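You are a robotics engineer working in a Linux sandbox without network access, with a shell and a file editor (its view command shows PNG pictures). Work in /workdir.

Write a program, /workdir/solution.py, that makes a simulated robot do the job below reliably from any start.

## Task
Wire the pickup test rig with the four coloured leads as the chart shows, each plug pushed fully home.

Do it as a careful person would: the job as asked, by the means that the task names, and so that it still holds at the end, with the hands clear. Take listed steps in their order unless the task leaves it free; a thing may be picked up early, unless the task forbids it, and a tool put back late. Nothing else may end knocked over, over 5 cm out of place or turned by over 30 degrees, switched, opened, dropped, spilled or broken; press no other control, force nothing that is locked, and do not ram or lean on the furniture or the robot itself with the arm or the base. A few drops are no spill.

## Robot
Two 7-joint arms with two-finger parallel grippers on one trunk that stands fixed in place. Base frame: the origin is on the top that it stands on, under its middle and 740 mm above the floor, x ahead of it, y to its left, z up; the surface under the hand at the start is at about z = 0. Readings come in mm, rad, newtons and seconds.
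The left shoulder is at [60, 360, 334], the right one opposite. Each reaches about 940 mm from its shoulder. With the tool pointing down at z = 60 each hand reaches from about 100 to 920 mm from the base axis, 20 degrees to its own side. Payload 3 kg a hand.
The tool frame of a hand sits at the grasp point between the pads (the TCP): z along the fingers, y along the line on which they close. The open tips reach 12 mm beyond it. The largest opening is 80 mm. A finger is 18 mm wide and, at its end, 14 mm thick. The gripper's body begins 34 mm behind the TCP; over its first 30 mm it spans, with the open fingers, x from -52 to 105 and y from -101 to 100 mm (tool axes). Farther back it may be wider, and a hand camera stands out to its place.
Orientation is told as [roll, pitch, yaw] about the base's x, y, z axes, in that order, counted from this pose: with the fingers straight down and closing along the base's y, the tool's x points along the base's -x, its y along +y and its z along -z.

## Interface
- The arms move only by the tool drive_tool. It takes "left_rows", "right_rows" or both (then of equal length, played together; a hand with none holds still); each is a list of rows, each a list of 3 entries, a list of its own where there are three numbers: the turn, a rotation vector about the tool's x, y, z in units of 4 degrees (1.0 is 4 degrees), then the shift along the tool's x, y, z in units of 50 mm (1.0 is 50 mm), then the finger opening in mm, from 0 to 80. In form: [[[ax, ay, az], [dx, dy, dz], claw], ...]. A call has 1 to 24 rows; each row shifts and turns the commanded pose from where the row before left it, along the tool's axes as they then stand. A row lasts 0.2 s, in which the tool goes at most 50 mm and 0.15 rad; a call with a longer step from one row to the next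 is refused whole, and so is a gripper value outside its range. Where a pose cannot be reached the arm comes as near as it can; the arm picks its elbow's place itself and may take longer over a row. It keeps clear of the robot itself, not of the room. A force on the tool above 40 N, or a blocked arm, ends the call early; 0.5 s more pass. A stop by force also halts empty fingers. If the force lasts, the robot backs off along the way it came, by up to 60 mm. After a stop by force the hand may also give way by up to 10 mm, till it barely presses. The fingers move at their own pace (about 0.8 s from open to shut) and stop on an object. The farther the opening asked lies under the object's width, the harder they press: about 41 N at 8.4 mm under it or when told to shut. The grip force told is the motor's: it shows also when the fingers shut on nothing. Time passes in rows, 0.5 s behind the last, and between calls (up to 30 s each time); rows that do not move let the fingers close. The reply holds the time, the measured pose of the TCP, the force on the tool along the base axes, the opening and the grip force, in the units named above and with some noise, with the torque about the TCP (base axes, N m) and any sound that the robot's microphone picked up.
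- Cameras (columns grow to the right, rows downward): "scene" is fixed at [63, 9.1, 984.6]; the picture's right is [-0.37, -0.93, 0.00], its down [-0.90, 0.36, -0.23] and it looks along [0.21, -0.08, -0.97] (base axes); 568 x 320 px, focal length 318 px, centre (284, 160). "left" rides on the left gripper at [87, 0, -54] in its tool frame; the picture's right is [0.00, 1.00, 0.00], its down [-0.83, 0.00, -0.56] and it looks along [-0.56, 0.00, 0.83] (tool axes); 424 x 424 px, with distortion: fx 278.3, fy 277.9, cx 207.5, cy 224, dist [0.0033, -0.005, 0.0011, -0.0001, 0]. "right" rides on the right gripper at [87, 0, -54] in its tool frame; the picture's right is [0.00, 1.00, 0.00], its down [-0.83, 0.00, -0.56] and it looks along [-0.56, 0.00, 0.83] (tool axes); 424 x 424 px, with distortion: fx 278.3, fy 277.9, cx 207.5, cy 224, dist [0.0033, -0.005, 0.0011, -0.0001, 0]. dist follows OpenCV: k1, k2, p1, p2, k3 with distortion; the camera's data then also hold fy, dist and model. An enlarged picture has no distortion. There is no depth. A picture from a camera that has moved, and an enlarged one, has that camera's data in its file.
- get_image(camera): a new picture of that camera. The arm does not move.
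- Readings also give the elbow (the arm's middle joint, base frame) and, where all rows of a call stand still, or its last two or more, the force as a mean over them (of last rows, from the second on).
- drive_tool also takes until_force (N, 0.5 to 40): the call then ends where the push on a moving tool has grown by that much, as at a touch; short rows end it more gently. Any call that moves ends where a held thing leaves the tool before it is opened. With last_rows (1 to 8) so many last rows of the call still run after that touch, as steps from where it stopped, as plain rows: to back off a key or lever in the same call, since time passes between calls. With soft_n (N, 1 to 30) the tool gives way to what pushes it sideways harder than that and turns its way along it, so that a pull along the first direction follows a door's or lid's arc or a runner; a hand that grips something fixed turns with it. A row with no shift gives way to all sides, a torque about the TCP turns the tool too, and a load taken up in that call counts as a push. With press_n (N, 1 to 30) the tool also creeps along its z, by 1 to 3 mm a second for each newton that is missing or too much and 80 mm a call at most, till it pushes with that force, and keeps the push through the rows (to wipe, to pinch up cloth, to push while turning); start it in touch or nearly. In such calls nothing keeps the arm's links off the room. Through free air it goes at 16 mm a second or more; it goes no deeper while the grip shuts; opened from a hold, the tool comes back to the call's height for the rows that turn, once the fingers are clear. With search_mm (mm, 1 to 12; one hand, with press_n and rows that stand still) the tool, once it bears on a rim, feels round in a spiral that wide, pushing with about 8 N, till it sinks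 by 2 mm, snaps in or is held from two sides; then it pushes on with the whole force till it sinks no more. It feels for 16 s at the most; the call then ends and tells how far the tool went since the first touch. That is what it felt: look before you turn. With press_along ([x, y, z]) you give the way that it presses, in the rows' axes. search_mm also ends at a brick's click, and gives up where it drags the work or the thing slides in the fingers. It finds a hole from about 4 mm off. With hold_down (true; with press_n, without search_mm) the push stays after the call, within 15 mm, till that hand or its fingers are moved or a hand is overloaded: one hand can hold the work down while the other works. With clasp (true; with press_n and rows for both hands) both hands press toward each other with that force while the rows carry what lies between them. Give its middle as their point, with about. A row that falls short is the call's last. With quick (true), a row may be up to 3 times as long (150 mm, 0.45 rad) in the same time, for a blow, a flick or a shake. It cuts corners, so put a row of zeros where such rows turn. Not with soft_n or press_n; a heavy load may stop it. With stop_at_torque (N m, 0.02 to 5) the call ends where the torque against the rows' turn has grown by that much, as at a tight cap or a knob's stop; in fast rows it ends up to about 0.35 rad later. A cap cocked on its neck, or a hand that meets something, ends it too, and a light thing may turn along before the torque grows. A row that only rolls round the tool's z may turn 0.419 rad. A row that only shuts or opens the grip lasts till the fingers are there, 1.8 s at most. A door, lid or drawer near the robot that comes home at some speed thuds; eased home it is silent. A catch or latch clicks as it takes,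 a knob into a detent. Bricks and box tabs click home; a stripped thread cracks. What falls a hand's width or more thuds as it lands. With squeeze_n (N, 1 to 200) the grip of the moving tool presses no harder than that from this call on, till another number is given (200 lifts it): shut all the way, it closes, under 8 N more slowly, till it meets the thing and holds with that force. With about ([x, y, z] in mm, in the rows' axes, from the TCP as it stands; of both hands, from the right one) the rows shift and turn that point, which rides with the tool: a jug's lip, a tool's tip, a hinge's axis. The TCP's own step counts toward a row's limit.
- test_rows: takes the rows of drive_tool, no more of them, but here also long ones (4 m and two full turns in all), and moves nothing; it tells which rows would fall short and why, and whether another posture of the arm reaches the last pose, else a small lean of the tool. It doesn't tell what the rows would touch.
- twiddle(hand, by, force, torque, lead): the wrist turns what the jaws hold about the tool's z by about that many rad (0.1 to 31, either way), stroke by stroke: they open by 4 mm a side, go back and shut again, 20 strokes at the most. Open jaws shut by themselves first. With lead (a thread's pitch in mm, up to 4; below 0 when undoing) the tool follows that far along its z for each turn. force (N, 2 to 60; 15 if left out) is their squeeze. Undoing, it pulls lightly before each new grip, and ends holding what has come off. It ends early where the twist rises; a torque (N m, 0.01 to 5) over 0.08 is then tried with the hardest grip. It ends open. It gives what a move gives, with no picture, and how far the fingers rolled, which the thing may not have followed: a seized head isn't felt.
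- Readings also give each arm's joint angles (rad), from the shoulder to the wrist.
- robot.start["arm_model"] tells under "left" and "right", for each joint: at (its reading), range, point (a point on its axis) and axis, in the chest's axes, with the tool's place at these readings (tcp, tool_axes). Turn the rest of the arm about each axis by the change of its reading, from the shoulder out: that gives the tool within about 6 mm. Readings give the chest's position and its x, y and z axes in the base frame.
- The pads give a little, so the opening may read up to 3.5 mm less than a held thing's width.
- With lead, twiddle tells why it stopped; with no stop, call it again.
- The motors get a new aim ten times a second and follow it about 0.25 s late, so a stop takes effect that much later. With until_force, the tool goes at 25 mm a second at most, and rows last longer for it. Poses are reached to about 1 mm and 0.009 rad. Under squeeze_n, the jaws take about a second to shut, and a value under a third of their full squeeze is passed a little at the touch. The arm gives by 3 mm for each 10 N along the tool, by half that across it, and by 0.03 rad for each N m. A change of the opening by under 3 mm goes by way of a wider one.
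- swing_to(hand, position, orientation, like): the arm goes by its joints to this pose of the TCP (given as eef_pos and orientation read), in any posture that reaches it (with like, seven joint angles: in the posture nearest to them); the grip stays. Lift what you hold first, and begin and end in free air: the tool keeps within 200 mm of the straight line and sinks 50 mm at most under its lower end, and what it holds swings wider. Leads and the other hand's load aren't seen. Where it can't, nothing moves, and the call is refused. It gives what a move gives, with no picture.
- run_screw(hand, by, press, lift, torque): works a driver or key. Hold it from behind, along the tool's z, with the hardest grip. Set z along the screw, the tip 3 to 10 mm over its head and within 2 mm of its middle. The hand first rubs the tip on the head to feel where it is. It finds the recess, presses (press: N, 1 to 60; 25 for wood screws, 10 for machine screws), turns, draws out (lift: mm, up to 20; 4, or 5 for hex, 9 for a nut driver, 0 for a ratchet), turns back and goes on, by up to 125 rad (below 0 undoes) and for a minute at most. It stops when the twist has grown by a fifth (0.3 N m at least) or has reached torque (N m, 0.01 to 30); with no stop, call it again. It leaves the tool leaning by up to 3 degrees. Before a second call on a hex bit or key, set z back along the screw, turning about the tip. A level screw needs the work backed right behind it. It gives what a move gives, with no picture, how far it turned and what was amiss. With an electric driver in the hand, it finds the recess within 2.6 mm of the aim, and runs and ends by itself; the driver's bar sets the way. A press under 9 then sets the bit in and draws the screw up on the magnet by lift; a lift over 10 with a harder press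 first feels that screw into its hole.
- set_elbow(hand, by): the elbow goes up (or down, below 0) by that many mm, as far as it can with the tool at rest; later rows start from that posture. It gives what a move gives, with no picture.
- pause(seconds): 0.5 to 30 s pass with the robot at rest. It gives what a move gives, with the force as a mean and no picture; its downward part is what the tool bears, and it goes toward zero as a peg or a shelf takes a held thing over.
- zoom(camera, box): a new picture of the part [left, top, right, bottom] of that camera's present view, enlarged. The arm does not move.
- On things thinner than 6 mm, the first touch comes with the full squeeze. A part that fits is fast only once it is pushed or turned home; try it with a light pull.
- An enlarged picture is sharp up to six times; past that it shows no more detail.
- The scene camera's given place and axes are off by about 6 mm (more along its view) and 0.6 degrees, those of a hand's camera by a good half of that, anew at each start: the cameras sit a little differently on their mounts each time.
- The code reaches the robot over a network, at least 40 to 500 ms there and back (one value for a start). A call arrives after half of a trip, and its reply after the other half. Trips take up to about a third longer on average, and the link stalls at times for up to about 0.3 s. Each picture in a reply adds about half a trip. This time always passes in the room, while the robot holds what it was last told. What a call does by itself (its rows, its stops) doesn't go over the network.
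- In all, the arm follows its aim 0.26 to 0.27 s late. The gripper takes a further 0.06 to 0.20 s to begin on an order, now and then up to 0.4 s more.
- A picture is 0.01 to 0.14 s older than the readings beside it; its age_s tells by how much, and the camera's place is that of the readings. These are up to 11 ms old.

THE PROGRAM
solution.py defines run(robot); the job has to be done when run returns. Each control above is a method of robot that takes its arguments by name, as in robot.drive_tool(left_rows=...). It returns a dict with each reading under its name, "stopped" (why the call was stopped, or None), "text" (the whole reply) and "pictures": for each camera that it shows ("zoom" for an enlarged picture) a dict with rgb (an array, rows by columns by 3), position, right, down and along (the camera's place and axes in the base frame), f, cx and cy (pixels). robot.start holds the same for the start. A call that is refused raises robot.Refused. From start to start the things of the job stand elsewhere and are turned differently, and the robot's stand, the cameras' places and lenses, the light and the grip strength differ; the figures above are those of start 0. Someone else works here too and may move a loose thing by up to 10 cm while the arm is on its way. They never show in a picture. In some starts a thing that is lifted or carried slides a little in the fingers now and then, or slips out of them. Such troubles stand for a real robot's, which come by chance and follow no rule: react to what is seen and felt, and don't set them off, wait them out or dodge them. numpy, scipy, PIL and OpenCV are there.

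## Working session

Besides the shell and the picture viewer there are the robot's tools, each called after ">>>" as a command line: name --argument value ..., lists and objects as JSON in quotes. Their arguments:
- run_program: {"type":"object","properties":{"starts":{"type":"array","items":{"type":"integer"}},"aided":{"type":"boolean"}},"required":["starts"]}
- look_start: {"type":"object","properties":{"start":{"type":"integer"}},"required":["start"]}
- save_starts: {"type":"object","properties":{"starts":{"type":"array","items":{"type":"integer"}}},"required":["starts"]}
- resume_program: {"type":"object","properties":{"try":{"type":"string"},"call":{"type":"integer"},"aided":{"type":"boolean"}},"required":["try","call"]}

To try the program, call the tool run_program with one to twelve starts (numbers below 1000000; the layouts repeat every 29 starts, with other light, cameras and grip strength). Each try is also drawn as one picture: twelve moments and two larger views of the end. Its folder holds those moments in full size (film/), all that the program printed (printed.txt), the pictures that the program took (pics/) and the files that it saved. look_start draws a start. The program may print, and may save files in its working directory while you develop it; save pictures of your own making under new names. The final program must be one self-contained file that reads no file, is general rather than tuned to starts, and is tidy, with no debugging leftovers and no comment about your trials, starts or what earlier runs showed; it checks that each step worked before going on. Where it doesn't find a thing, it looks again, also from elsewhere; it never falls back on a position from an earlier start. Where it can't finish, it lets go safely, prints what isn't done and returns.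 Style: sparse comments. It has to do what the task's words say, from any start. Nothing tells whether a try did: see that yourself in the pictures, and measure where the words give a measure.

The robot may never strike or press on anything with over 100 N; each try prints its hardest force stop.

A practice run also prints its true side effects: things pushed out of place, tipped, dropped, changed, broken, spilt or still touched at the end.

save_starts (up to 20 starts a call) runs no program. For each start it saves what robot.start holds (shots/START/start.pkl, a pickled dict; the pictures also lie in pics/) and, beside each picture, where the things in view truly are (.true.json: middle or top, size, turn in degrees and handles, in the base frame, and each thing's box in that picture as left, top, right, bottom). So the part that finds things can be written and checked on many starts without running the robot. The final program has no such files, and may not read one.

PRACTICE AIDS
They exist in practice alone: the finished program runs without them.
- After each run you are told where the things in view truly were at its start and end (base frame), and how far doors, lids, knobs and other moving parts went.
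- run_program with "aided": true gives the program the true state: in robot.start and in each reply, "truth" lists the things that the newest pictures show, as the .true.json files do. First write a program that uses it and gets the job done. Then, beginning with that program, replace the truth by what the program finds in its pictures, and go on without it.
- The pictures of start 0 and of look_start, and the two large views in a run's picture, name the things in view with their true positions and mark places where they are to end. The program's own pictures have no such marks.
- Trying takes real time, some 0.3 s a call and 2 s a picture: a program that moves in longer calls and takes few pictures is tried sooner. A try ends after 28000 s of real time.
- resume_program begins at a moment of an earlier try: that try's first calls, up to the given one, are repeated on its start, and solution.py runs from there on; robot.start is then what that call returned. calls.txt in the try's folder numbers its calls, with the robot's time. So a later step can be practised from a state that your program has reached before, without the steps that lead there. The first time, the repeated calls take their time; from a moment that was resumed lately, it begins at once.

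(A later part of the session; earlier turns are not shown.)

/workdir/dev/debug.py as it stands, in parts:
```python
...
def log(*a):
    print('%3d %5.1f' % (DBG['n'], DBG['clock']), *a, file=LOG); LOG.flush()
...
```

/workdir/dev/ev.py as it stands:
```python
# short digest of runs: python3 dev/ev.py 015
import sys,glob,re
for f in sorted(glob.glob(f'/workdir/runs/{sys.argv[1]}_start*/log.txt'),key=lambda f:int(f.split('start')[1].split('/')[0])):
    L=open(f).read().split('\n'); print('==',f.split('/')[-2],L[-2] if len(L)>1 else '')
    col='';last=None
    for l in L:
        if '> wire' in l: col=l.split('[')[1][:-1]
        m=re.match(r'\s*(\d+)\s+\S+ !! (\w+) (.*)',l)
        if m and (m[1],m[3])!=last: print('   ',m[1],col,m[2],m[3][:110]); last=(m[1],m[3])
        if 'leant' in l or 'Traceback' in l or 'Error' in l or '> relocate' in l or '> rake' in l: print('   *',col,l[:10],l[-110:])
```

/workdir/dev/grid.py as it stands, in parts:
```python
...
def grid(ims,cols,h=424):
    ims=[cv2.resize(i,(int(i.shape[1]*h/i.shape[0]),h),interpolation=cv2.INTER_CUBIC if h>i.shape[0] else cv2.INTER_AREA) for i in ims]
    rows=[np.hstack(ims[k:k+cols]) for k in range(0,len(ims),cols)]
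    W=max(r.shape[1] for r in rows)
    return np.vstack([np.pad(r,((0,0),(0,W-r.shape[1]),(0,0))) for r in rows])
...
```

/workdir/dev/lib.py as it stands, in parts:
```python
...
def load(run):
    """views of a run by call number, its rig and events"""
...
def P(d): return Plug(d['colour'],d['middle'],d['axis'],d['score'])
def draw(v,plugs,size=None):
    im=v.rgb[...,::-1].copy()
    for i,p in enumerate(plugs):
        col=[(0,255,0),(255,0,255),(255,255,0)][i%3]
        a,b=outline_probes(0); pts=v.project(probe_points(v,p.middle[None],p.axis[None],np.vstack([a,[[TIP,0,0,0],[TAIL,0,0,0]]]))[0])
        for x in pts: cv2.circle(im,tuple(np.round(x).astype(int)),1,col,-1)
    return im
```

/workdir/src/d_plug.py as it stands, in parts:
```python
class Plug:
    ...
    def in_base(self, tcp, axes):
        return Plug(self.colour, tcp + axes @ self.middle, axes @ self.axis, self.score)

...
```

```bash
cd /workdir && python3 dev/ev.py 015; sed -n 1,400p runs/015_start0/log.txt | cut -c1-260 | sed -n 45,130p
```

```text
== 015_start0 179 255.9 real 518
    64 white insert the plug did not go in
    105 white insert the plug did not go in
    150 yellow insert the left hand fell short
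    177 yellow insert the right hand was stopped: stopped (right hand): the force on the tool passed its limit at 43 N (the readings
    179 yellow recover the right hand was stopped: stopped (right hand): the force on the tool passed its limit at 55 N (the readings
   * yellow Traceback  Traceback (most recent call last):
== 015_start1 388 573.3 real 1150
    102 white insert the plug did not go in
    128 white hand_over swing_to was refused: it found no way there; nothing moved
    194 yellow hand_over swing_to was refused: it found no way there; nothing moved
    221 yellow hand_over swing_to was refused: it found no way there; nothing moved
    268 blue insert the right hand fell short
   * blue 280 415.8  280 415.8 > relocate [left <blue [-9.2  0.   5.6] [-1.     0.     0.002] 0.84> [409.9  30.1  87. ]]
    306 blue hand_over swing_to was refused: it found no way there; nothing moved
    353 red insert the right hand fell short
    387 red insert the plug did not go in
    388 red recover the left hand fell short
   * red Traceback  Traceback (most recent call last):
== 015_start2 494 778.1 real 1490
    66 white insert the plug did not go in
    94 white hand_over swing_to was refused: it found no way there; nothing moved
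    145 yellow wire no yellow plug can be gripped
    149 yellow wire no yellow plug can be gripped
    183 blue insert the plug did not go in
    212 blue hand_over swing_to was refused: it found no way there; nothing moved
    279 red hand_over swing_to was refused: it found no way there; nothing moved
    320 red insert the plug did not go in
   * white 339 534.1  339 534.1 > relocate [left <white [19.2  0.   5.3] [1. 0. 0.] 0.94> None]
   * white 360 564.3  360 564.3 > relocate [left <white [ 9.2 -0.   5.6] [ 1.    -0.     0.002] 0.90> None]
    405 white insert the right hand fell short
    411 yellow wire no yellow plug can be gripped
    446 blue insert the plug did not go in
    493 red insert the right hand fell short
== 015_start3 512 774.8 real 1551
    64 white insert the plug did not go in
    110 white insert the right hand fell short
    133 yellow hand_over swing_to was refused: it found no way there; nothing moved
   * yellow 153 244.8  153 244.8 > relocate [right <yellow [9.4 0.  5.8] [ 1.    -0.     0.002] 0.87> None]
    181 yellow hand_over swing_to was refused: it found no way there; nothing moved
    249 blue hand_over swing_to was refused: it found no way there; nothing moved
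    317 red hand_over swing_to was refused: it found no way there; nothing moved
    365 red insert the left hand fell short
    414 white insert the right hand fell short
    454 yellow insert the left hand fell short
   * red 466 696.1  466 696.1 > relocate [right <red [-19.3  -0.    9.4] [-0.997 -0.     0.071] 0.93> [409.9 150.1  87. ]]
    510 red insert the left hand fell short
== 015_start7  66  93.6 real 170
    64 white insert swing_to was refused: it found no way there; nothing moved
    66 white recover swing_to was refused: it found no way there; nothing moved
   * white Traceback  Traceback (most recent call last):
== 015_start8 329 519.4 real 1027
    69 white insert the plug did not go in
    84 white pick there is no room for the fingers
    119 yellow insert the plug did not go in
    159 yellow insert the plug did not go in
    178 blue pick the fingers came down on something
    192 blue pick the fingers came down on something
    273 red insert the left hand fell short
    293 white wire no white plug was found
    328 yellow insert the plug did not go in
    329 yellow recover the right hand fell short
   * yellow Traceback  Traceback (most recent call last):
== 015_start13 407 618.5 real 1177
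    51 white hand_over swing_to was refused: it found no way there; nothing moved
   * white 110 166.2  110 166.2 > relocate [left <white [-8.8 -0.   9.5] [-1.    -0.    -0.002] 0.92> [ 409.  -289.9   87. ]]
    136 white hand_over swing_to was refused: it found no way there; nothing moved
    166 yellow hand_over swing_to was refused: it found no way there; nothing moved
    208 yellow insert the plug did not go in
    256 blue insert the right hand fell short
   * blue 268 417.4  268 417.4 > relocate [left <blue [-8.3 -0.   5.3] [-1.  0. -0.] 0.87> [410.4  30.1  87. ]]
    285 blue pick there is no room for the fingers
    299 red pick the fingers came down on something
    313 red pick the fingers came down on something
    335 white pick the fingers came down on something
    358 yellow hand_over swing_to was refused: it found no way there; nothing moved
    385 blue hand_over swing_to was refused: it found no way there; nothing moved
    405 red pick the fingers came down on something
== 015_start16 379 560.1 real 1087
    64 white insert the plug did not go in
    111 white insert the right hand fell short
    133 yellow hand_over swing_to was refused: it found no way there; nothing moved
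   * yellow 153 220.5  153 220.5 > relocate [left <yellow [-9.5  0.   5.8] [-1.     0.     0.004] 0.95> None]
    205 yellow wire no yellow plug can be gripped
    211 blue pick swing_to was refused: it found no way there; nothing moved
    217 blue pick swing_to was refused: it found no way there; nothing moved
    239 red hand_over swing_to was refused: it found no way there; nothing moved
    253 red pick the right arm cannot reach [131.  -6. 119.]
    294 white insert the right hand fell short
    316 yellow hand_over swing_to was refused: it found no way there; nothing moved
    363 blue insert the right hand fell short
    377 red pick the fingers came down on something
== 015_start17 491 917.9 real 1609
    101 white insert the plug did not go in
    140 white insert the plug did not go in
    186 yellow insert the left hand fell short
   * yellow 198 380.9  198 380.9 > relocate [right <yellow [-19.9  -0.    6.1] [-1.  0.  0.] 0.88> [ 410.1 -200.8   87. ]]
    237 yellow insert the plug did not go in
    276 blue insert the plug did not go in
    304 blue hand_over swing_to was refused: it found no way there; nothing moved
    350 red insert the right hand fell short
   * red 361 697.3  361 697.3 > relocate [left <red [-9.   0.   5.5] [-1.    -0.     0.002] 0.89> [409.1 100.2  87. ]]
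   * red 379 730.1  379 730.1 > relocate [right <red [ 8.6 -0.   2. ] [ 0.999  0.    -0.052] 0.88> [409.1 100.2  87. ]]
    397 red pick the fingers came down on something
    417 white wire no white plug can be gripped
    449 yellow insert the plug did not go in
    481 blue hand_over swing_to was refused: it found no way there; nothing moved
    491 red wire no red plug was found
== 015_start21  69  89.4 real 165
    68 white insert the plug did not go in
    69 white recover the right hand fell short
   * white Traceback  Traceback (most recent call last):
 37  48.5      . l 0 swing err [-0.2  0.3 -0.4] [ 320.9 -202.2  117.4] F [-0.5  0.2 -0.1] g 80.3 q [ 1.1  0.5  0.   1.9 -0.   0.7 -0.7]
 38  48.5    look left pick x2.0
 38  48.5    plan <white [ 316.5 -227.7    7. ] [0.239 0.971 0.   ] 0.93> <G left [ 322.2 -204.4   12.8] (24, 20.0, array([   0. ,    0. , -103.8]), 0.2)> 0.0s
 39  51.4      . l 1  [ 320.9 -202.1  117.5] F [-0.1 -1.   0.2] g 19.5 q [ 1.1  0.5  0.   2.  -0.   0.7 -0.7]
 40  52.5      . l 0 swing err [0.4 0.1 0.5] [ 322.6 -204.3   30.3] F [ 0.4 -0.2  0.6] g 19.5 q [ 1.1  0.7  0.   1.9 -0.1  0.5 -0.6]
 41  54.1      . l 5 {'until_force': 4} [ 322.3 -204.3   12.6] F [0.2 0.2 0.2] g 19.5 q [ 1.1  0.7  0.   1.9 -0.1  0.5 -0.6]
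 42  55.1      . l 1  [ 322.3 -204.3   12.5] F [ 0.1  0.5 -0.7] g 5.1 q [ 1.1  0.7  0.   1.9 -0.1  0.5 -0.6]
 42  55.1 < pick <white [-24.1   0.    5.5] [ 1.    -0.     0.002] 0.93>
 42  55.1 > lift [left 125 None]
 43  56.1      . l 2  [ 321.4 -204.5   33.1] F [ 0.1 -0.4 -0.9] g 5.1 q [ 1.1  0.7  0.   1.9 -0.1  0.6 -0.6]
 44  57.5      . l 4  [ 321.4 -203.4  125.3] F [-0.1  0.3 -1. ] g 5.1 q [ 1.1  0.5  0.1  1.9 -0.1  0.7 -0.6]
 44  57.5 > hand_over [left <white [-24.1   0.    5.5] [ 1.    -0.     0.002] 0.93> -246.2 None]
 45  59.3      . l 0 swing err [ 0.3 -0.3  0.2] [ 280.2 -200.3  190.2] F [ 0.9 -0.1 -1.2] g 5.1 q [ 1.1  0.3  0.1  2.2  0.5  0.4 -0.2]
 46  59.3    look left hand_over x1.7
 47  59.3    look right hand_over x6.0
 48  61.1      . r 0 swing err [0.1 0.  0.2] [ 340.  -278.2  237.1] F [ 0.4 -0.8  1. ] g 79.8 q [-0.1 -0.2 -0.   2.6  0.6  1.5 -2.3]
 49  62.5      . r 1  [ 339.9 -278.1  237.1] F [-0.3 -0.4 -0.3] g 32.0 q [-0.1 -0.2 -0.   2.6  0.6  1.5 -2.3]
 50  62.5    look right hand_over x2.6
 50  62.5 > see_held [left <white [-24.1   0.    5.5] [ 1.    -0.     0.002] 0.93>]
 50  62.5 < see_held <white [-24.1   0.    5.5] [ 1.    -0.     0.002] 0.93>
 50  62.5       vs truth [-0.8  0.2  0.4] tilt 75.7 true 76
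 50  62.5       vs truth [-0.8  0.2  0.4] tilt 75.7 true 76
 51  64.2      . r 0 swing err [-0.1 -0.2 -0.5] [ 318.1 -254.5  212.4] F [ 0.2 -0.1  0.2] g 32.0 q [-0.  -0.2 -0.   2.7  0.6  1.4 -2.4]
 52  65.2      . r 0 swing err [ 0.   0.3 -0.5] [ 302.3 -235.9  194.7] F [-0.5 -0.1  0.6] g 32.0 q [ 0.  -0.2  0.   2.8  0.7  1.4 -2.4]
 53  66.2      . r 1  [ 302.4 -236.   194.7] F [-0.7  0.4 -0.4] g 12.9 q [ 0.  -0.2  0.   2.8  0.7  1.3 -2.4]
 54  67.2      . l 1  [ 280.1 -200.4  189.9] F [ 0.1 -0.5  0. ] g 30.2 q [ 1.1  0.3  0.1  2.2  0.5  0.4 -0.2]
 55  68.2      . l 2  [ 284.9 -182.9  237.2] F [ 0.2  0.2 -0.2] g 30.2 q [ 1.1  0.1  0.1  2.2  0.4  0.5 -0.2]
 56  71.2      . l 0 swing err [-0.2  0.  -0.2] [419.8 330.  499.8] F [-0.5  0.2 -0.6] g 30.2 q [ 0.  -0.6  0.   2.2  0.   1.5 -1.9]
 56  71.2 < hand_over <white [-7.3  0.  16.2] [-0.389  0.     0.921] 0.93>
 56  71.2 > insert [right <white [-7.3  0.  16.2] [-0.389  0.     0.921] 0.93> 7 None]
 57  75.4      . r 0 swing err [-0.2  0.1  0.3] [ 409.1 -289.8  197.1] F [ 0.1  0.1 -0.7] g 12.9 q [ 0.2 -0.1 -0.1  2.6  0.1  1.1  0.1]
 58  75.4    look right insert x1.7
 59  75.4    look left insert x6.0
 59  75.4 > see_held [right <white [-7.3  0.  16.2] [-0.389  0.     0.921] 0.93>]
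 59  75.4 < see_held <white [-6.6  0.  21.3] [-0.476 -0.     0.879] 0.78>
 59  75.4       vs truth [ 0.6  0.3 -0.1] tilt 0.3 true 1
 59  75.4       vs truth [1.2 0.3 4.9] tilt 5.6 true 1
 60  77.0      . r 0 swing err [ 0.4 -0.4  0. ] [ 414.4 -290.3  140.9] F [ 0.5  0.  -0.3] g 12.9 q [ 0.2  0.1 -0.1  2.5  0.1  1.1  0.1]
 61  78.0      . r 0 swing err [ 0.5 -0.4 -0.1] [ 414.5 -290.3  106.8] F [ 0.5  0.8 -0.2] g 12.9 q [ 0.2  0.2 -0.1  2.5  0.1  1.   0.1]
 62  79.8      . r 5 {'until_force': 5} [ 414.5 -290.1   89.4] F [ 0.1 -0.5  0.7] g 12.9 q [ 0.2  0.2 -0.1  2.5  0.1  0.9  0.1] stopped in row 5 (right hand): the force on the tool changed by as much as was asked
 63  82.4      . r 10 {'press_n': 22} [ 414.3 -290.    81.8] F [-7.  -1.1 21.7] g 12.9 q [ 0.2  0.2 -0.   2.5  0.1  0.9  0.1]
 64  85.0      . r 10 {'press_n': 26} [ 414.4 -289.9   81.6] F [-9.1 -1.4 25.4] g 12.9 q [ 0.2  0.2 -0.   2.5  0.1  0.9  0.1]
 64  85.0 !! insert the plug did not go in
 64  85.0 !! wire the plug did not go in
 64  85.0 > recover []
 65  86.2      . r 3  [ 412.3 -289.2  164.6] F [-0.4  0.1 -0.1] g 12.9 q [ 0.2  0.  -0.1  2.5  0.1  1.1  0.1]
 66  89.2      . r 0 swing err [-0.2 -0.2  0.3] [ 284.7 -170.2  120.3] F [ 0.3 -0.2  0.5] g 12.9 q [-0.2 -0.5  1.2  3.   1.   0.6  0. ]
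 67  90.0      . r 1  [ 284.9 -169.6   91. ] F [ 0.8  0.  -1.1] g 12.9 q [-0.4 -0.3  1.4  3.   1.   0.4  0.1]
 68  92.6      . r 16 {'until_force': 3} [ 285.7 -169.5   49.5] F [ 0.  -1.   1.6] g 12.9 q [-1.2 -0.3  2.3  2.9  1.2  0.2 -0.2] stopped in row 10 (right hand): the force on the tool changed by as much as was asked
 69  93.6      . r 1  [ 284.6 -169.3   49.4] F [ 0.8 -0.5 -0.1] g 23.1 q [-1.2 -0.3  2.3  2.9  1.2  0.2 -0.2]
 70  95.7      . r 4  [ 283.9 -169.   159.5] F [ 0.6  0.8 -0.4] g 23.1 q [-0.1 -0.7  1.   3.   0.9  0.8  0.1]
 71  99.2      . r 0 swing err [ 0.1 -0.3 -0.3] [ 420.1 -330.3  499.7] F [ 0.8 -0.9 -0.2] g 23.1 q [ 0.  -0.6  0.   2.2  0.   1.5 -1.9]
 71  99.2 > wire [white]
 71  99.2 > find [white]
 72  99.2    look left find x2.4
 73  99.2    look right find x2.1
 74  99.2    look left find x6.0
 75  99.2    look right find x6.0
 76  99.2    look left find x6.0
 77  99.2    look right find x6.0
 77  99.2 < find [[[<white [ 297.  -203.9    7. ] [0.439 0.898 0.   ] 0.91> [v74 v75]] [<white [ 327.  -256.1    7. ] [0.996 0.094 0.   ] 0.84> [v76 v77]]] [v72 v73]]
 77  99.2       truth [([329.0, -256.0, 8.0], 92), ([298.0, -204.0, 8.0], 84)]
 77  99.2    plan <white [ 297.  -203.9    7. ] [0.439 0.898 0.   ] 0.91> <G left [ 307.5 -182.3   12.8] (24, 20.0, array([   0. ,    0. , -116.1]), 0.2)> 0.0s
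 77  99.2    plan <white [ 327.  -256.1    7. ] [0.996 0.094 0.   ] 0.84> <G left [ 350.9 -253.9   12.8] (24, 20.0, array([   0. ,    0. , -174.6]), 0.5)> 0.0s
 77  99.2 > pick [<G left [ 350.9 -253.9   12.8] (24, 20.0, array([   0. ,    0. , -174.6]), 0.5)>]
 78 105.4      . l 0 swing err [ 0.3 -0.4  0. ] [ 351.2 -254.3  117.8] F [-0.3  0.1  0. ] g 30.2 q [ 1.1  0.7  0.   1.7 -0.   0.8 -1.9]
 79 105.4    look left pick x2.0
 79 105.4    plan <white [ 328.1 -256.2    7. ] [0.994 0.113 0.   ] 0.88> <G left [ 352.  -253.5   12.8] (24, 20.0, array([   0. ,    0. , -173.5]), 0.5)> 0.0s
 80 108.6      . l 1  [ 351.3 -254.1  117.7] F [-0.2  0.7 -0.2] g 20.2 q [ 1.1  0.7  0.   1.7 -0.   0.8 -1.9]
 81 109.9      . l 0 swing err [-0.1  0.1 -0.4] [ 351.9 -253.4   29.4] F [-1.3  0.2  0. ] g 20.2 q [ 1.1  0.8  0.   1.6 -0.   0.7 -1.9]
 82 111.5      . l 5 {'until_force': 4} [ 351.7 -253.2   13.7] F [-0.6 -0.5  0. ] g 20.2 q [ 1.1  0.9  0.   1.6 -0.   0.6 -1.9]
 83 112.7      . l 1  [ 352.7 -253.6   13.9] F [-0.3 -0.6 -0.4] g 4.8 q [ 1.1  0.9  0.   1.6 -0.   0.6 -1.9]
 83 112.7 < pick <white [-24.7  -0.    6.9] [1. 0. 0.] 0.88>
 83 112.7 > lift [left 125 None]
 84 113.7      . l 2  [ 352.2 -252.3   32.9] F [-0.5 -0.7 -0.3] g 4.8 q [ 1.1  0.8  0.   1.7 -0.   0.7 -1.9]
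 85 115.1      . l 4  [ 351.4 -254.9  125.6] F [ 0.1 -0.4 -0.8] g 4.8 q [ 1.1  0.6  0.1  1.7 -0.   0.8 -1.9]
 85 115.1 > hand_over [left <white [-24.7  -0.    6.9] [1. 0. 0.] 0.88> -223.4 None]
 86 118.1      . l 0 swing err [ 0.3 -0.1  0.3] [ 280.2 -200.1  190.3] F [ 0.7  0.2 -0.3] g 4.8 q [ 1.1  0.3  0.1  2.2  0.5  0.4 -0.3]
 87 118.1    look left hand_over x1.7
 88 118.1    look right hand_over x6.0
 89 119.9      . r 0 swing err [-0.1  0.4 -0.2] [ 339.3 -279.2  235.6] F [-0.2  0.8  0. ] g 23.1 q [-0.1 -0.2 -0.1  2.6  0.6  1.5 -2.4]
 90 120.9      . r 1  [ 339.3 -279.3  235.7] F [ 0.3  0.2 -0.4] g 32.2 q [-0.1 -0.2 -0.1  2.6  0.6  1.5 -2.3]
 91 120.9    look right hand_over x2.6
 91 120.9 > see_held [left <white [-24.7  -0.    6.9] [1. 0. 0.] 0.88>]
 91 120.9 < see_held <white [-24.7  -0.    6.9] [1. 0. 0.] 0.88>
 91 120.9       vs truth [-1.1  0.5  1.7] tilt 75.7 true 78
```

```bash
cd /workdir && cat > dev/vt.py <<'E'
import sys,glob,re
for f in sorted(glob.glob(f'/workdir/runs/{sys.argv[1]}_start*/log.txt'),key=lambda f:int(f.split('start')[1].split('/')[0])):
    L=open(f).read().split('\n'); step=''
    for i,l in enumerate(L):
        if '> hand_over' in l: step='H'
        if '> insert' in l: step='I'
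        if '< see_held' in l and 'vs truth' in L[i+1]:
            g=lambda s: re.sub(r'\s+',' ',s.split('vs truth')[1]).replace('tilt','t').replace('true','/')
            if len(sys.argv)<3 or step==sys.argv[2]: print(f.split('/')[-2][9:],l[:3],step,l.split('<')[2].split()[0][0],g(L[i+1]),'->',g(L[i+2]),l[-5:-1])
E
python3 dev/vt.py 015 I
```

```text
0  59 I w  [ 0.6 0.3 -0.1] t 0.3 / 1 ->  [1.2 0.3 4.9] t 5.6 / 1 0.78
0 100 I w  [ 2.1 -0.1 -0.5] t 0.3 / 3 ->  [-0.8 -0.1 3. ] t 13.4 / 3 0.77
0 141 I y  [-2.1 -0.2 8.8] t 0.1 / 2 ->  [-2.1 -0.2 8.8] t 0.1 / 2 0.67
1  61 I w  [-0.9 0.3 3.7] t 0.2 / 2 ->  [-0.9 0.3 3.7] t 0.2 / 2 0.45
1  98 I w  [ 1.4 -0. 6.3] t 0.2 / 2 ->  [-1.1 -0. -4.2] t 20.9 / 2 0.42
1 165 I y  [ 0.8 0.3 -3.8] t 0.2 / 6 ->  [ 6.4 0.3 -5.5] t 16.0 / 6 0.50
1 258 I b  [-0.6 -0.7 3.4] t 0.2 / 2 ->  [-1.9 -0.7 2.5] t 3.0 / 2 0.86
1 343 I r  [0.6 0.1 1.7] t 0.1 / 0 ->  [-0.6 0.1 1.5] t 4.6 / 0 0.86
1 382 I r  [ 0.6 0. -0.7] t 0.2 / 4 ->  [0. 0. 0.7] t 1.9 / 4 0.87
2  61 I w  [ 0.6 -0.3 -1.4] t 0.1 / 1 ->  [ 3.1 -0.3 3.2] t 5.0 / 1 0.63
2 131 I y  [ 0.6 -0. 1.8] t 0.1 / 1 ->  [ 0.6 -0. 1.8] t 0.1 / 1 0.67
2 178 I b  [-0.9 -0.4 3.3] t 0.3 / 2 ->  [-2.6 -0.4 2.6] t 2.5 / 2 0.85
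2 250 I r  [2.5 0.4 2.9] t 0.2 / 1 ->  [2.5 0.4 2.9] t 0.2 / 1 0.54
2 315 I r  [-2.3 -0.5 3.3] t 0.2 / 2 ->  [-3.8 -0.5 3.1] t 2.2 / 2 0.83
2 396 I w  [-2.3 0.1 9.2] t 0.3 / 4 ->  [-4.1 0.1 8.1] t 1.6 / 4 0.74
2 441 I b  [ 0.2 -0.1 1.8] t 0.2 / 1 ->  [-2.2 -0.1 1.5] t 5.3 / 1 0.84
2 482 I r  [ 0.4 -0.4 2.6] t 0.1 / 2 ->  [-0.9 -0.4 1.9] t 3.5 / 2 0.85
3  59 I w  [ 0.1 -0.4 -0.8] t 0.1 / 0 ->  [-1.4 -0.4 4.3] t 8.5 / 0 0.70
3 100 I w  [-0.1 -0.7 -0.5] t 0.2 / 1 ->  [ 0.4 -0.7 3.2] t 8.1 / 1 0.68
3 218 I b  [-0.5 0. 1.1] t 0.4 / 0 ->  [-1.7 0. 1.3] t 4.8 / 0 0.87
3 284 I b  [ 0.3 -0.1 1.5] t 0.1 / 2 ->  [-0.6 -0.1 1. ] t 2.6 / 2 0.86
3 354 I r  [-0.1 0.5 2.1] t 0.2 / 1 ->  [-1.8 0.5 1.6] t 3.2 / 1 0.84
3 404 I w  [-4.2 -0.3 5.7] t 0.2 / 1 ->  [-2.8 -0.3 8.2] t 2.8 / 1 0.70
3 444 I y  [-1.1 0.4 6.9] t 0.2 / 3 ->  [-3. 0.4 2.8] t 5.9 / 3 0.91
3 500 I r  [ 0.7 -0.3 1.1] t 0.1 / 0 ->  [-0.5 -0.3 0.6] t 4.8 / 0 0.87
8  63 I w  [-0.8 -0. -1.1] t 0.2 / 4 ->  [ 1.6 -0. 2.1] t 9.3 / 4 0.59
8 115 I y  [1.8 0.3 3.2] t 0.0 / 3 ->  [ 3.6 0.3 -2.7] t 12.3 / 3 0.91
8 155 I y  [-1.3 -0.1 1.7] t 0.4 / 2 ->  [ 2.7 -0.1 -2.7] t 8.1 / 2 0.91
8 224 I r  [ 0.6 -0.1 0.7] t 0.1 / 1 ->  [ 0.6 -0.1 0.7] t 0.1 / 1 0.65
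8 263 I r  [ 0.2 -0.1 -0.2] t 0.1 / 1 ->  [ 3.7 -0.1 -3.1] t 10.8 / 1 0.92
8 322 I y  [-0.6 -0.3 4.1] t 0.4 / 2 ->  [-2.9 -0.3 3.7] t 3.7 / 2 0.83
13  88 I w  [ 0.9 -0.4 0.5] t 0.3 / 3 ->  [-10.9 -0.4 -0.4] t 29.1 / 3 0.44
13 203 I y  [-0.4 -0.1 2.4] t 0.1 / 2 ->  [-1.1 -0.1 2.2] t 4.4 / 2 0.82
13 246 I b  [-1.8 -0.1 3.9] t 0.1 / 2 ->  [-2.5 -0.1 2.7] t 2.7 / 2 0.81
16  59 I w  [ 0.7 -0. -1.2] t 0.1 / 1 ->  [ 2.3 -0. 3.6] t 5.8 / 1 0.66
16 102 I w  [-0.4 -0.1 -0.4] t 0.1 / 3 ->  [-0.4 -0.1 -0.4] t 0.1 / 3 0.87
16 189 I y  [-0.3 -0.1 2.6] t 0.1 / 1 ->  [-2.2 -0.1 2. ] t 3.8 / 1 0.84
16 284 I w  [ 0.1 0.4 -1.4] t 0.1 / 0 ->  [-0.1 0.4 1.5] t 11.4 / 0 0.74
16 353 I b  [ 1.2 -0.3 2.6] t 0.2 / 3 ->  [-0.5 -0.3 1.4] t 9.0 / 3 0.84
17  59 I w  [ 0.6 0.3 -0.8] t 0.2 / 0 ->  [ 0.6 0.3 -0.8] t 0.2 / 0 0.93
17  96 I w  [ 0.1 -0.7 -1.3] t 0.1 / 0 ->  [-1.4 -0.7 2.2] t 10.9 / 0 0.78
17 135 I w  [ 1.6 -0.7 -1.1] t 0.3 / 8 ->  [-4.3 -0.7 5.7] t 1.5 / 8 0.83
17 177 I y  [-2.8 0.2 6.4] t 0.3 / 2 ->  [-5.1 0.2 5.3] t 1.0 / 2 0.72
17 232 I y  [-1.3 0.3 2.7] t 0.0 / 4 ->  [-2.7 0.3 2. ] t 1.4 / 4 0.87
17 271 I b  [2.7 0.1 2.2] t 0.1 / 5 ->  [0.6 0.1 0.3] t 10.6 / 5 0.83
17 341 I r  [-0. 0. 3.3] t 0.1 / 1 ->  [-1.7 0. 1.9] t 5.4 / 1 0.84
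17 444 I y  [ 0.7 -0.2 3.1] t 0.1 / 2 ->  [-0.9 -0.2 1.6] t 3.3 / 2 0.85
21  63 I w  [ 0.5 -0.2 -0.9] t 0.2 / 0 ->  [ 2.7 -0.2 -0.3] t 5.0 / 0 0.62
```

```bash
cd /workdir && python3 dev/vt.py 015 H | awk '{print}' | cut -c1-100
```

```text
0  50 H w  [-0.8 0.2 0.4] t 75.7 / 76 ->  [-0.8 0.2 0.4] t 75.7 / 76 0.93
0  91 H w  [-1.1 0.5 1.7] t 75.7 / 78 ->  [-1.1 0.5 1.7] t 75.7 / 78 0.88
0 132 H y  [-1.1 -0.2 0.4] t 52.3 / 53 ->  [ 9.5 -0.2 1.7] t 54.4 / 53 0.67
0 170 H y  [-1.6 -0.2 -0.3] t 75.7 / 76 ->  [ 2.3 -0.2 0.3] t 77.9 / 76 0.71
1  52 H w  [ 0.8 -0.5 -0.8] t 75.6 / 76 ->  [ 3.9 -0.5 0.5] t 77.8 / 76 0.45
1  89 H w  [-1.2 -0.5 0. ] t 75.5 / 75 ->  [ 5.5 -0.5 3.6] t 77.3 / 75 0.46
1 127 H w  [-2.5 0. 0.7] t 75.2 / 67 ->  [8.9 0. 0. ] t 69.0 / 67 0.63
1 156 H y  [-2. -0.3 0. ] t 75.4 / 76 ->  [-4. -0.3 -0.5] t 69.9 / 76 0.60
1 193 H y  [-1.4 0.1 0.4] t 52.1 / 52 ->  [7. 0.1 2.4] t 51.6 / 52 0.58
1 220 H y  [-1.1 0.1 0.2] t 52.2 / 53 ->  [7.4 0.1 1.7] t 52.0 / 53 0.54
1 249 H b  [-1.6 0.5 0.5] t 75.8 / 76 ->  [3.3 0.5 1. ] t 77.4 / 76 0.62
1 305 H b  [-1.4 -0.5 -0.9] t 63.8 / 63 ->  [ 1.4 -0.5 0.7] t 64.0 / 63 0.61
1 334 H r  [-1.3 -0.1 -0.5] t 75.1 / 75 ->  [ 1.1 -0.1 0.8] t 75.7 / 75 0.62
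1 373 H r  [ 1.3 -0.8 0.5] t 56.1 / 55 ->  [-0.7 -0.8 0.1] t 58.1 / 55 0.54
2  52 H w  [-1.3 -0.4 -0.1] t 75.5 / 76 ->  [-1.3 -0.4 -0.1] t 75.5 / 76 0.91
2  93 H w  [-1.1 0.1 0.2] t 66.0 / 60 ->  [11.5 0.1 1.9] t 65.4 / 60 0.51
2 122 H y  [-1.5 0.2 -0.3] t 75.6 / 76 ->  [1.6 0.2 1.1] t 76.8 / 76 0.67
2 169 H b  [-0.4 0.1 0.4] t 75.6 / 76 ->  [2.1 0.1 1.1] t 78.1 / 76 0.62
2 211 H b  [-1.7 0.3 3.6] t 74.9 / 75 ->  [2.4 0.3 2.9] t 72.8 / 75 0.74
2 241 H r  [-1.1 0.3 -0. ] t 75.1 / 75 ->  [2.2 0.3 1.5] t 75.7 / 75 0.54
2 278 H r  [-0.5 0.2 -0.2] t 56.5 / 56 ->  [4.5 0.2 1.4] t 55.8 / 56 0.57
2 306 H r  [-2. -0.2 -0.4] t 64.4 / 64 ->  [ 3.5 -0.2 -0.9] t 65.0 / 64 0.57
2 387 H w  [-1.2 -0.4 -0.4] t 75.5 / 76 ->  [ 9.4 -0.4 0.8] t 80.0 / 76 0.41
2 432 H b  [-1.4 -0.2 0.6] t 75.8 / 76 ->  [ 1.8 -0.2 1.9] t 75.8 / 76 0.68
2 473 H r  [ 0.8 0.2 -0. ] t 77.0 / 77 ->  [2.1 0.2 1. ] t 79.0 / 77 0.75
3  50 H w  [-1.2 -0.2 0. ] t 75.8 / 76 ->  [-1.2 -0.2 0. ] t 75.8 / 76 0.94
3  91 H w  [-0.8 -0. 0.6] t 75.5 / 76 ->  [-0.8 -0. 0.6] t 75.5 / 76 0.88
3 132 H y  [-1.6 0.5 0.6] t 52.5 / 51 ->  [10.8 0.5 1.8] t 50.9 / 51 0.60
3 180 H y  [-1. -0.2 1. ] t 75.5 / 70 ->  [ 3.7 -0.2 1. ] t 71.5 / 70 0.57
3 209 H b  [-2.1 0. -1.1] t 75.3 / 77 ->  [0.6 0. 0.9] t 77.9 / 77 0.64
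3 248 H b  [-1.3 -0.2 1.1] t 75.7 / 68 ->  [ 2.7 -0.2 0.8] t 70.0 / 68 0.77
3 275 H b  [-1.1 -0.3 -0.5] t 75.4 / 75 ->  [ 2. -0.3 0. ] t 77.4 / 75 0.72
3 316 H r  [-0.2 0.3 3.3] t 75.3 / 75 ->  [1.9 0.3 2.8] t 69.6 / 75 0.50
3 345 H r  [-1.4 0.6 1.5] t 75.7 / 79 ->  [2. 0.6 0.9] t 80.6 / 79 0.67
3 395 H w  [ 1.8 -0.2 0.7] t 75.7 / 75 ->  [ 7. -0.2 0.2] t 81.7 / 75 0.41
3 435 H y  [-2.4 -0.2 1.6] t 64.1 / 67 ->  [ 6.1 -0.2 1.6] t 65.9 / 67 0.68
3 491 H r  [-0.8 -0. -0. ] t 75.6 / 76 ->  [ 1.4 -0. 1.4] t 76.0 / 76 0.66
7  58 H w  [-1.5 -0.2 0.5] t 75.4 / 76 ->  [-1.5 -0.2 0.5] t 75.4 / 76 0.91
8  54 H w  [-0.8 -0. -1.5] t 75.4 / 77 ->  [-0.8 -0. -1.5] t 75.4 / 77 0.92
8 106 H y  [-0.7 -0.2 0.4] t 75.7 / 76 ->  [ 2.5 -0.2 3.3] t 73.9 / 76 0.63
8 146 H y  [-1.2 0. 3.4] t 67.2 / 65 ->  [2.6 0. 0.2] t 66.3 / 65 0.64
8 215 H r  [-0.2 -0.4 0.1] t 75.3 / 75 ->  [ 0.5 -0.4 1.2] t 74.9 / 75 0.65
8 254 H r  [ 1.7 -0.1 -1.6] t 56.5 / 62 ->  [ 0.1 -0.1 0.7] t 60.6 / 62 0.41
8 313 H y  [-2.4 0.3 0.2] t 75.1 / 76 ->  [3.8 0.3 0.8] t 78.1 / 76 0.62
13  50 H w  [-1.7 0. -0.1] t 75.4 / 75 ->  [-3.3 0. -1.7] t 62.1 / 75 0.63
13  79 H w  [-1.5 -0.6 -0.1] t 75.5 / 76 ->  [-0.3 -0.6 0.8] t 73.6 / 76 0.53
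13 135 H w  [-2.1 0.3 0.3] t 75.2 / 75 ->  [10.5 0.3 0.6] t 79.3 / 75 0.68
13 165 H y  [-1.3 0.4 0.2] t 52.3 / 52 ->  [9.6 0.4 3.2] t 51.7 / 52 0.50
13 194 H y  [-1.6 -0.4 0.2] t 75.8 / 76 ->  [ 1.7 -0.4 0.1] t 77.2 / 76 0.58
13 237 H b  [-0.4 -0.6 0.5] t 75.3 / 75 ->  [ 4.1 -0.6 0.5] t 77.8 / 75 0.63
13 357 H y  [-1.3 -0. 1.4] t 52.1 / 46 ->  [ 9.7 -0. 3.6] t 46.6 / 46 0.61
13 384 H b  [-1.9 0. -0.5] t 75.6 / 73 ->  [8.2 0. 1.4] t 72.1 / 73 0.55
16  50 H w  [-0.9 -0.3 0.2] t 75.6 / 76 ->  [-0.9 -0.3 0.2] t 75.6 / 76 0.88
16  93 H w  [-0.3 -0.1 -0.2] t 75.8 / 78 ->  [-0.3 -0.1 -0.2] t 75.8 / 78 0.87
16 132 H y  [-1.4 0.3 0.2] t 52.4 / 53 ->  [7.3 0.3 1.3] t 52.3 / 53 0.53
16 180 H y  [ 0.5 0.5 -0.8] t 75.7 / 74 ->  [2.6 0.5 1. ] t 75.2 / 74 0.62
16 238 H r  [0.3 0.2 0. ] t 66.7 / 66 ->  [4. 0.2 1.1] t 66.4 / 66 0.69
16 275 H w  [-1.5 0.2 0.3] t 75.5 / 76 ->  [-1.5 0.2 0.3] t 75.5 / 76 0.87
16 315 H y  [-2.9 0.2 -1.1] t 52.3 / 54 ->  [14.4 0.2 0.6] t 55.2 / 54 0.55
16 344 H b  [-1.4 0.2 0.4] t 75.5 / 76 ->  [1.1 0.2 2.3] t 72.7 / 76 0.64
17  50 H w  [-1.1 0.3 -0.3] t 75.4 / 75 ->  [-1.1 0.3 -0.3] t 75.4 / 75 0.93
17  87 H w  [-1.4 0.1 -0.4] t 75.6 / 76 ->  [-1.4 0.1 -0.4] t 75.6 / 76 0.92
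17 126 H w  [-1.8 -0.2 0.3] t 75.3 / 68 ->  [-1.8 -0.2 0.3] t 75.3 / 68 0.99
17 168 H y  [-0.9 0.1 -0. ] t 52.3 / 52 ->  [7.2 0.1 0.3] t 54.1 / 52 0.62
17 223 H y  [-0.8 -0.1 -0.5] t 75.3 / 75 ->  [ 2.9 -0.1 -0.4] t 79.1 / 75 0.55
17 262 H b  [-0.8 0.1 -0. ] t 75.5 / 76 ->  [1.3 0.1 3.2] t 71.0 / 76 0.58
17 303 H b  [-0.8 -0.4 0.1] t 75.6 / 72 ->  [ 2.5 -0.4 3.1] t 70.2 / 72 0.68
17 332 H r  [-1.9 -0.4 0.3] t 75.6 / 76 ->  [ 2.6 -0.4 1.7] t 74.9 / 76 0.54
17 435 H y  [-0.9 0.3 -0.3] t 77.1 / 77 ->  [2.8 0.3 1. ] t 78.9 / 77 0.61
17 480 H b  [-2.2 0.2 1.1] t 75.7 / 68 ->  [2.3 0.2 0.6] t 70.9 / 68 0.79
21  54 H w  [-0.3 -0.1 -0.5] t 75.5 / 76 ->  [-0.3 -0.1 -0.5] t 75.5 / 76 0.93
```

```bash
cd /workdir && cat > dev/t14.py <<'E'
exec(open('/workdir/dev/lib.py').read())
ims=[]
for run,idx in (('015_start0',[4,6]),('015_start3',[4]),('015_start0',[1,3,5])):
    V,rig,E=load(run)
    for i in idx:
        _,hand,pose,prior,nums,res=E[i]
        for n in nums:
            v=V[n]; ims.append(draw(v,[P(prior).in_base(*pose),P(res).in_base(*pose)]))
cv2.imwrite('v/t14.png',grid(ims,3,400))
E
cat dev/grid.py; python3 dev/t14.py
```

```text
import sys,cv2,numpy as np,pickle
def load(f):
    if f.endswith('.pkl'): return pickle.load(open(f,'rb'))['rgb'][...,::-1].copy()
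    return cv2.imread(f)
def grid(ims,cols,h=424):
    ims=[cv2.resize(i,(int(i.shape[1]*h/i.shape[0]),h),interpolation=cv2.INTER_CUBIC if h>i.shape[0] else cv2.INTER_AREA) for i in ims]
    rows=[np.hstack(ims[k:k+cols]) for k in range(0,len(ims),cols)]
    W=max(r.shape[1] for r in rows)
    return np.vstack([np.pad(r,((0,0),(0,W-r.shape[1]),(0,0))) for r in rows])
if __name__=='__main__':
    out,cols,h=sys.argv[1],int(sys.argv[2]),int(sys.argv[3])
    cv2.imwrite(out,grid([load(f) for f in sys.argv[4:]],cols,h))
```

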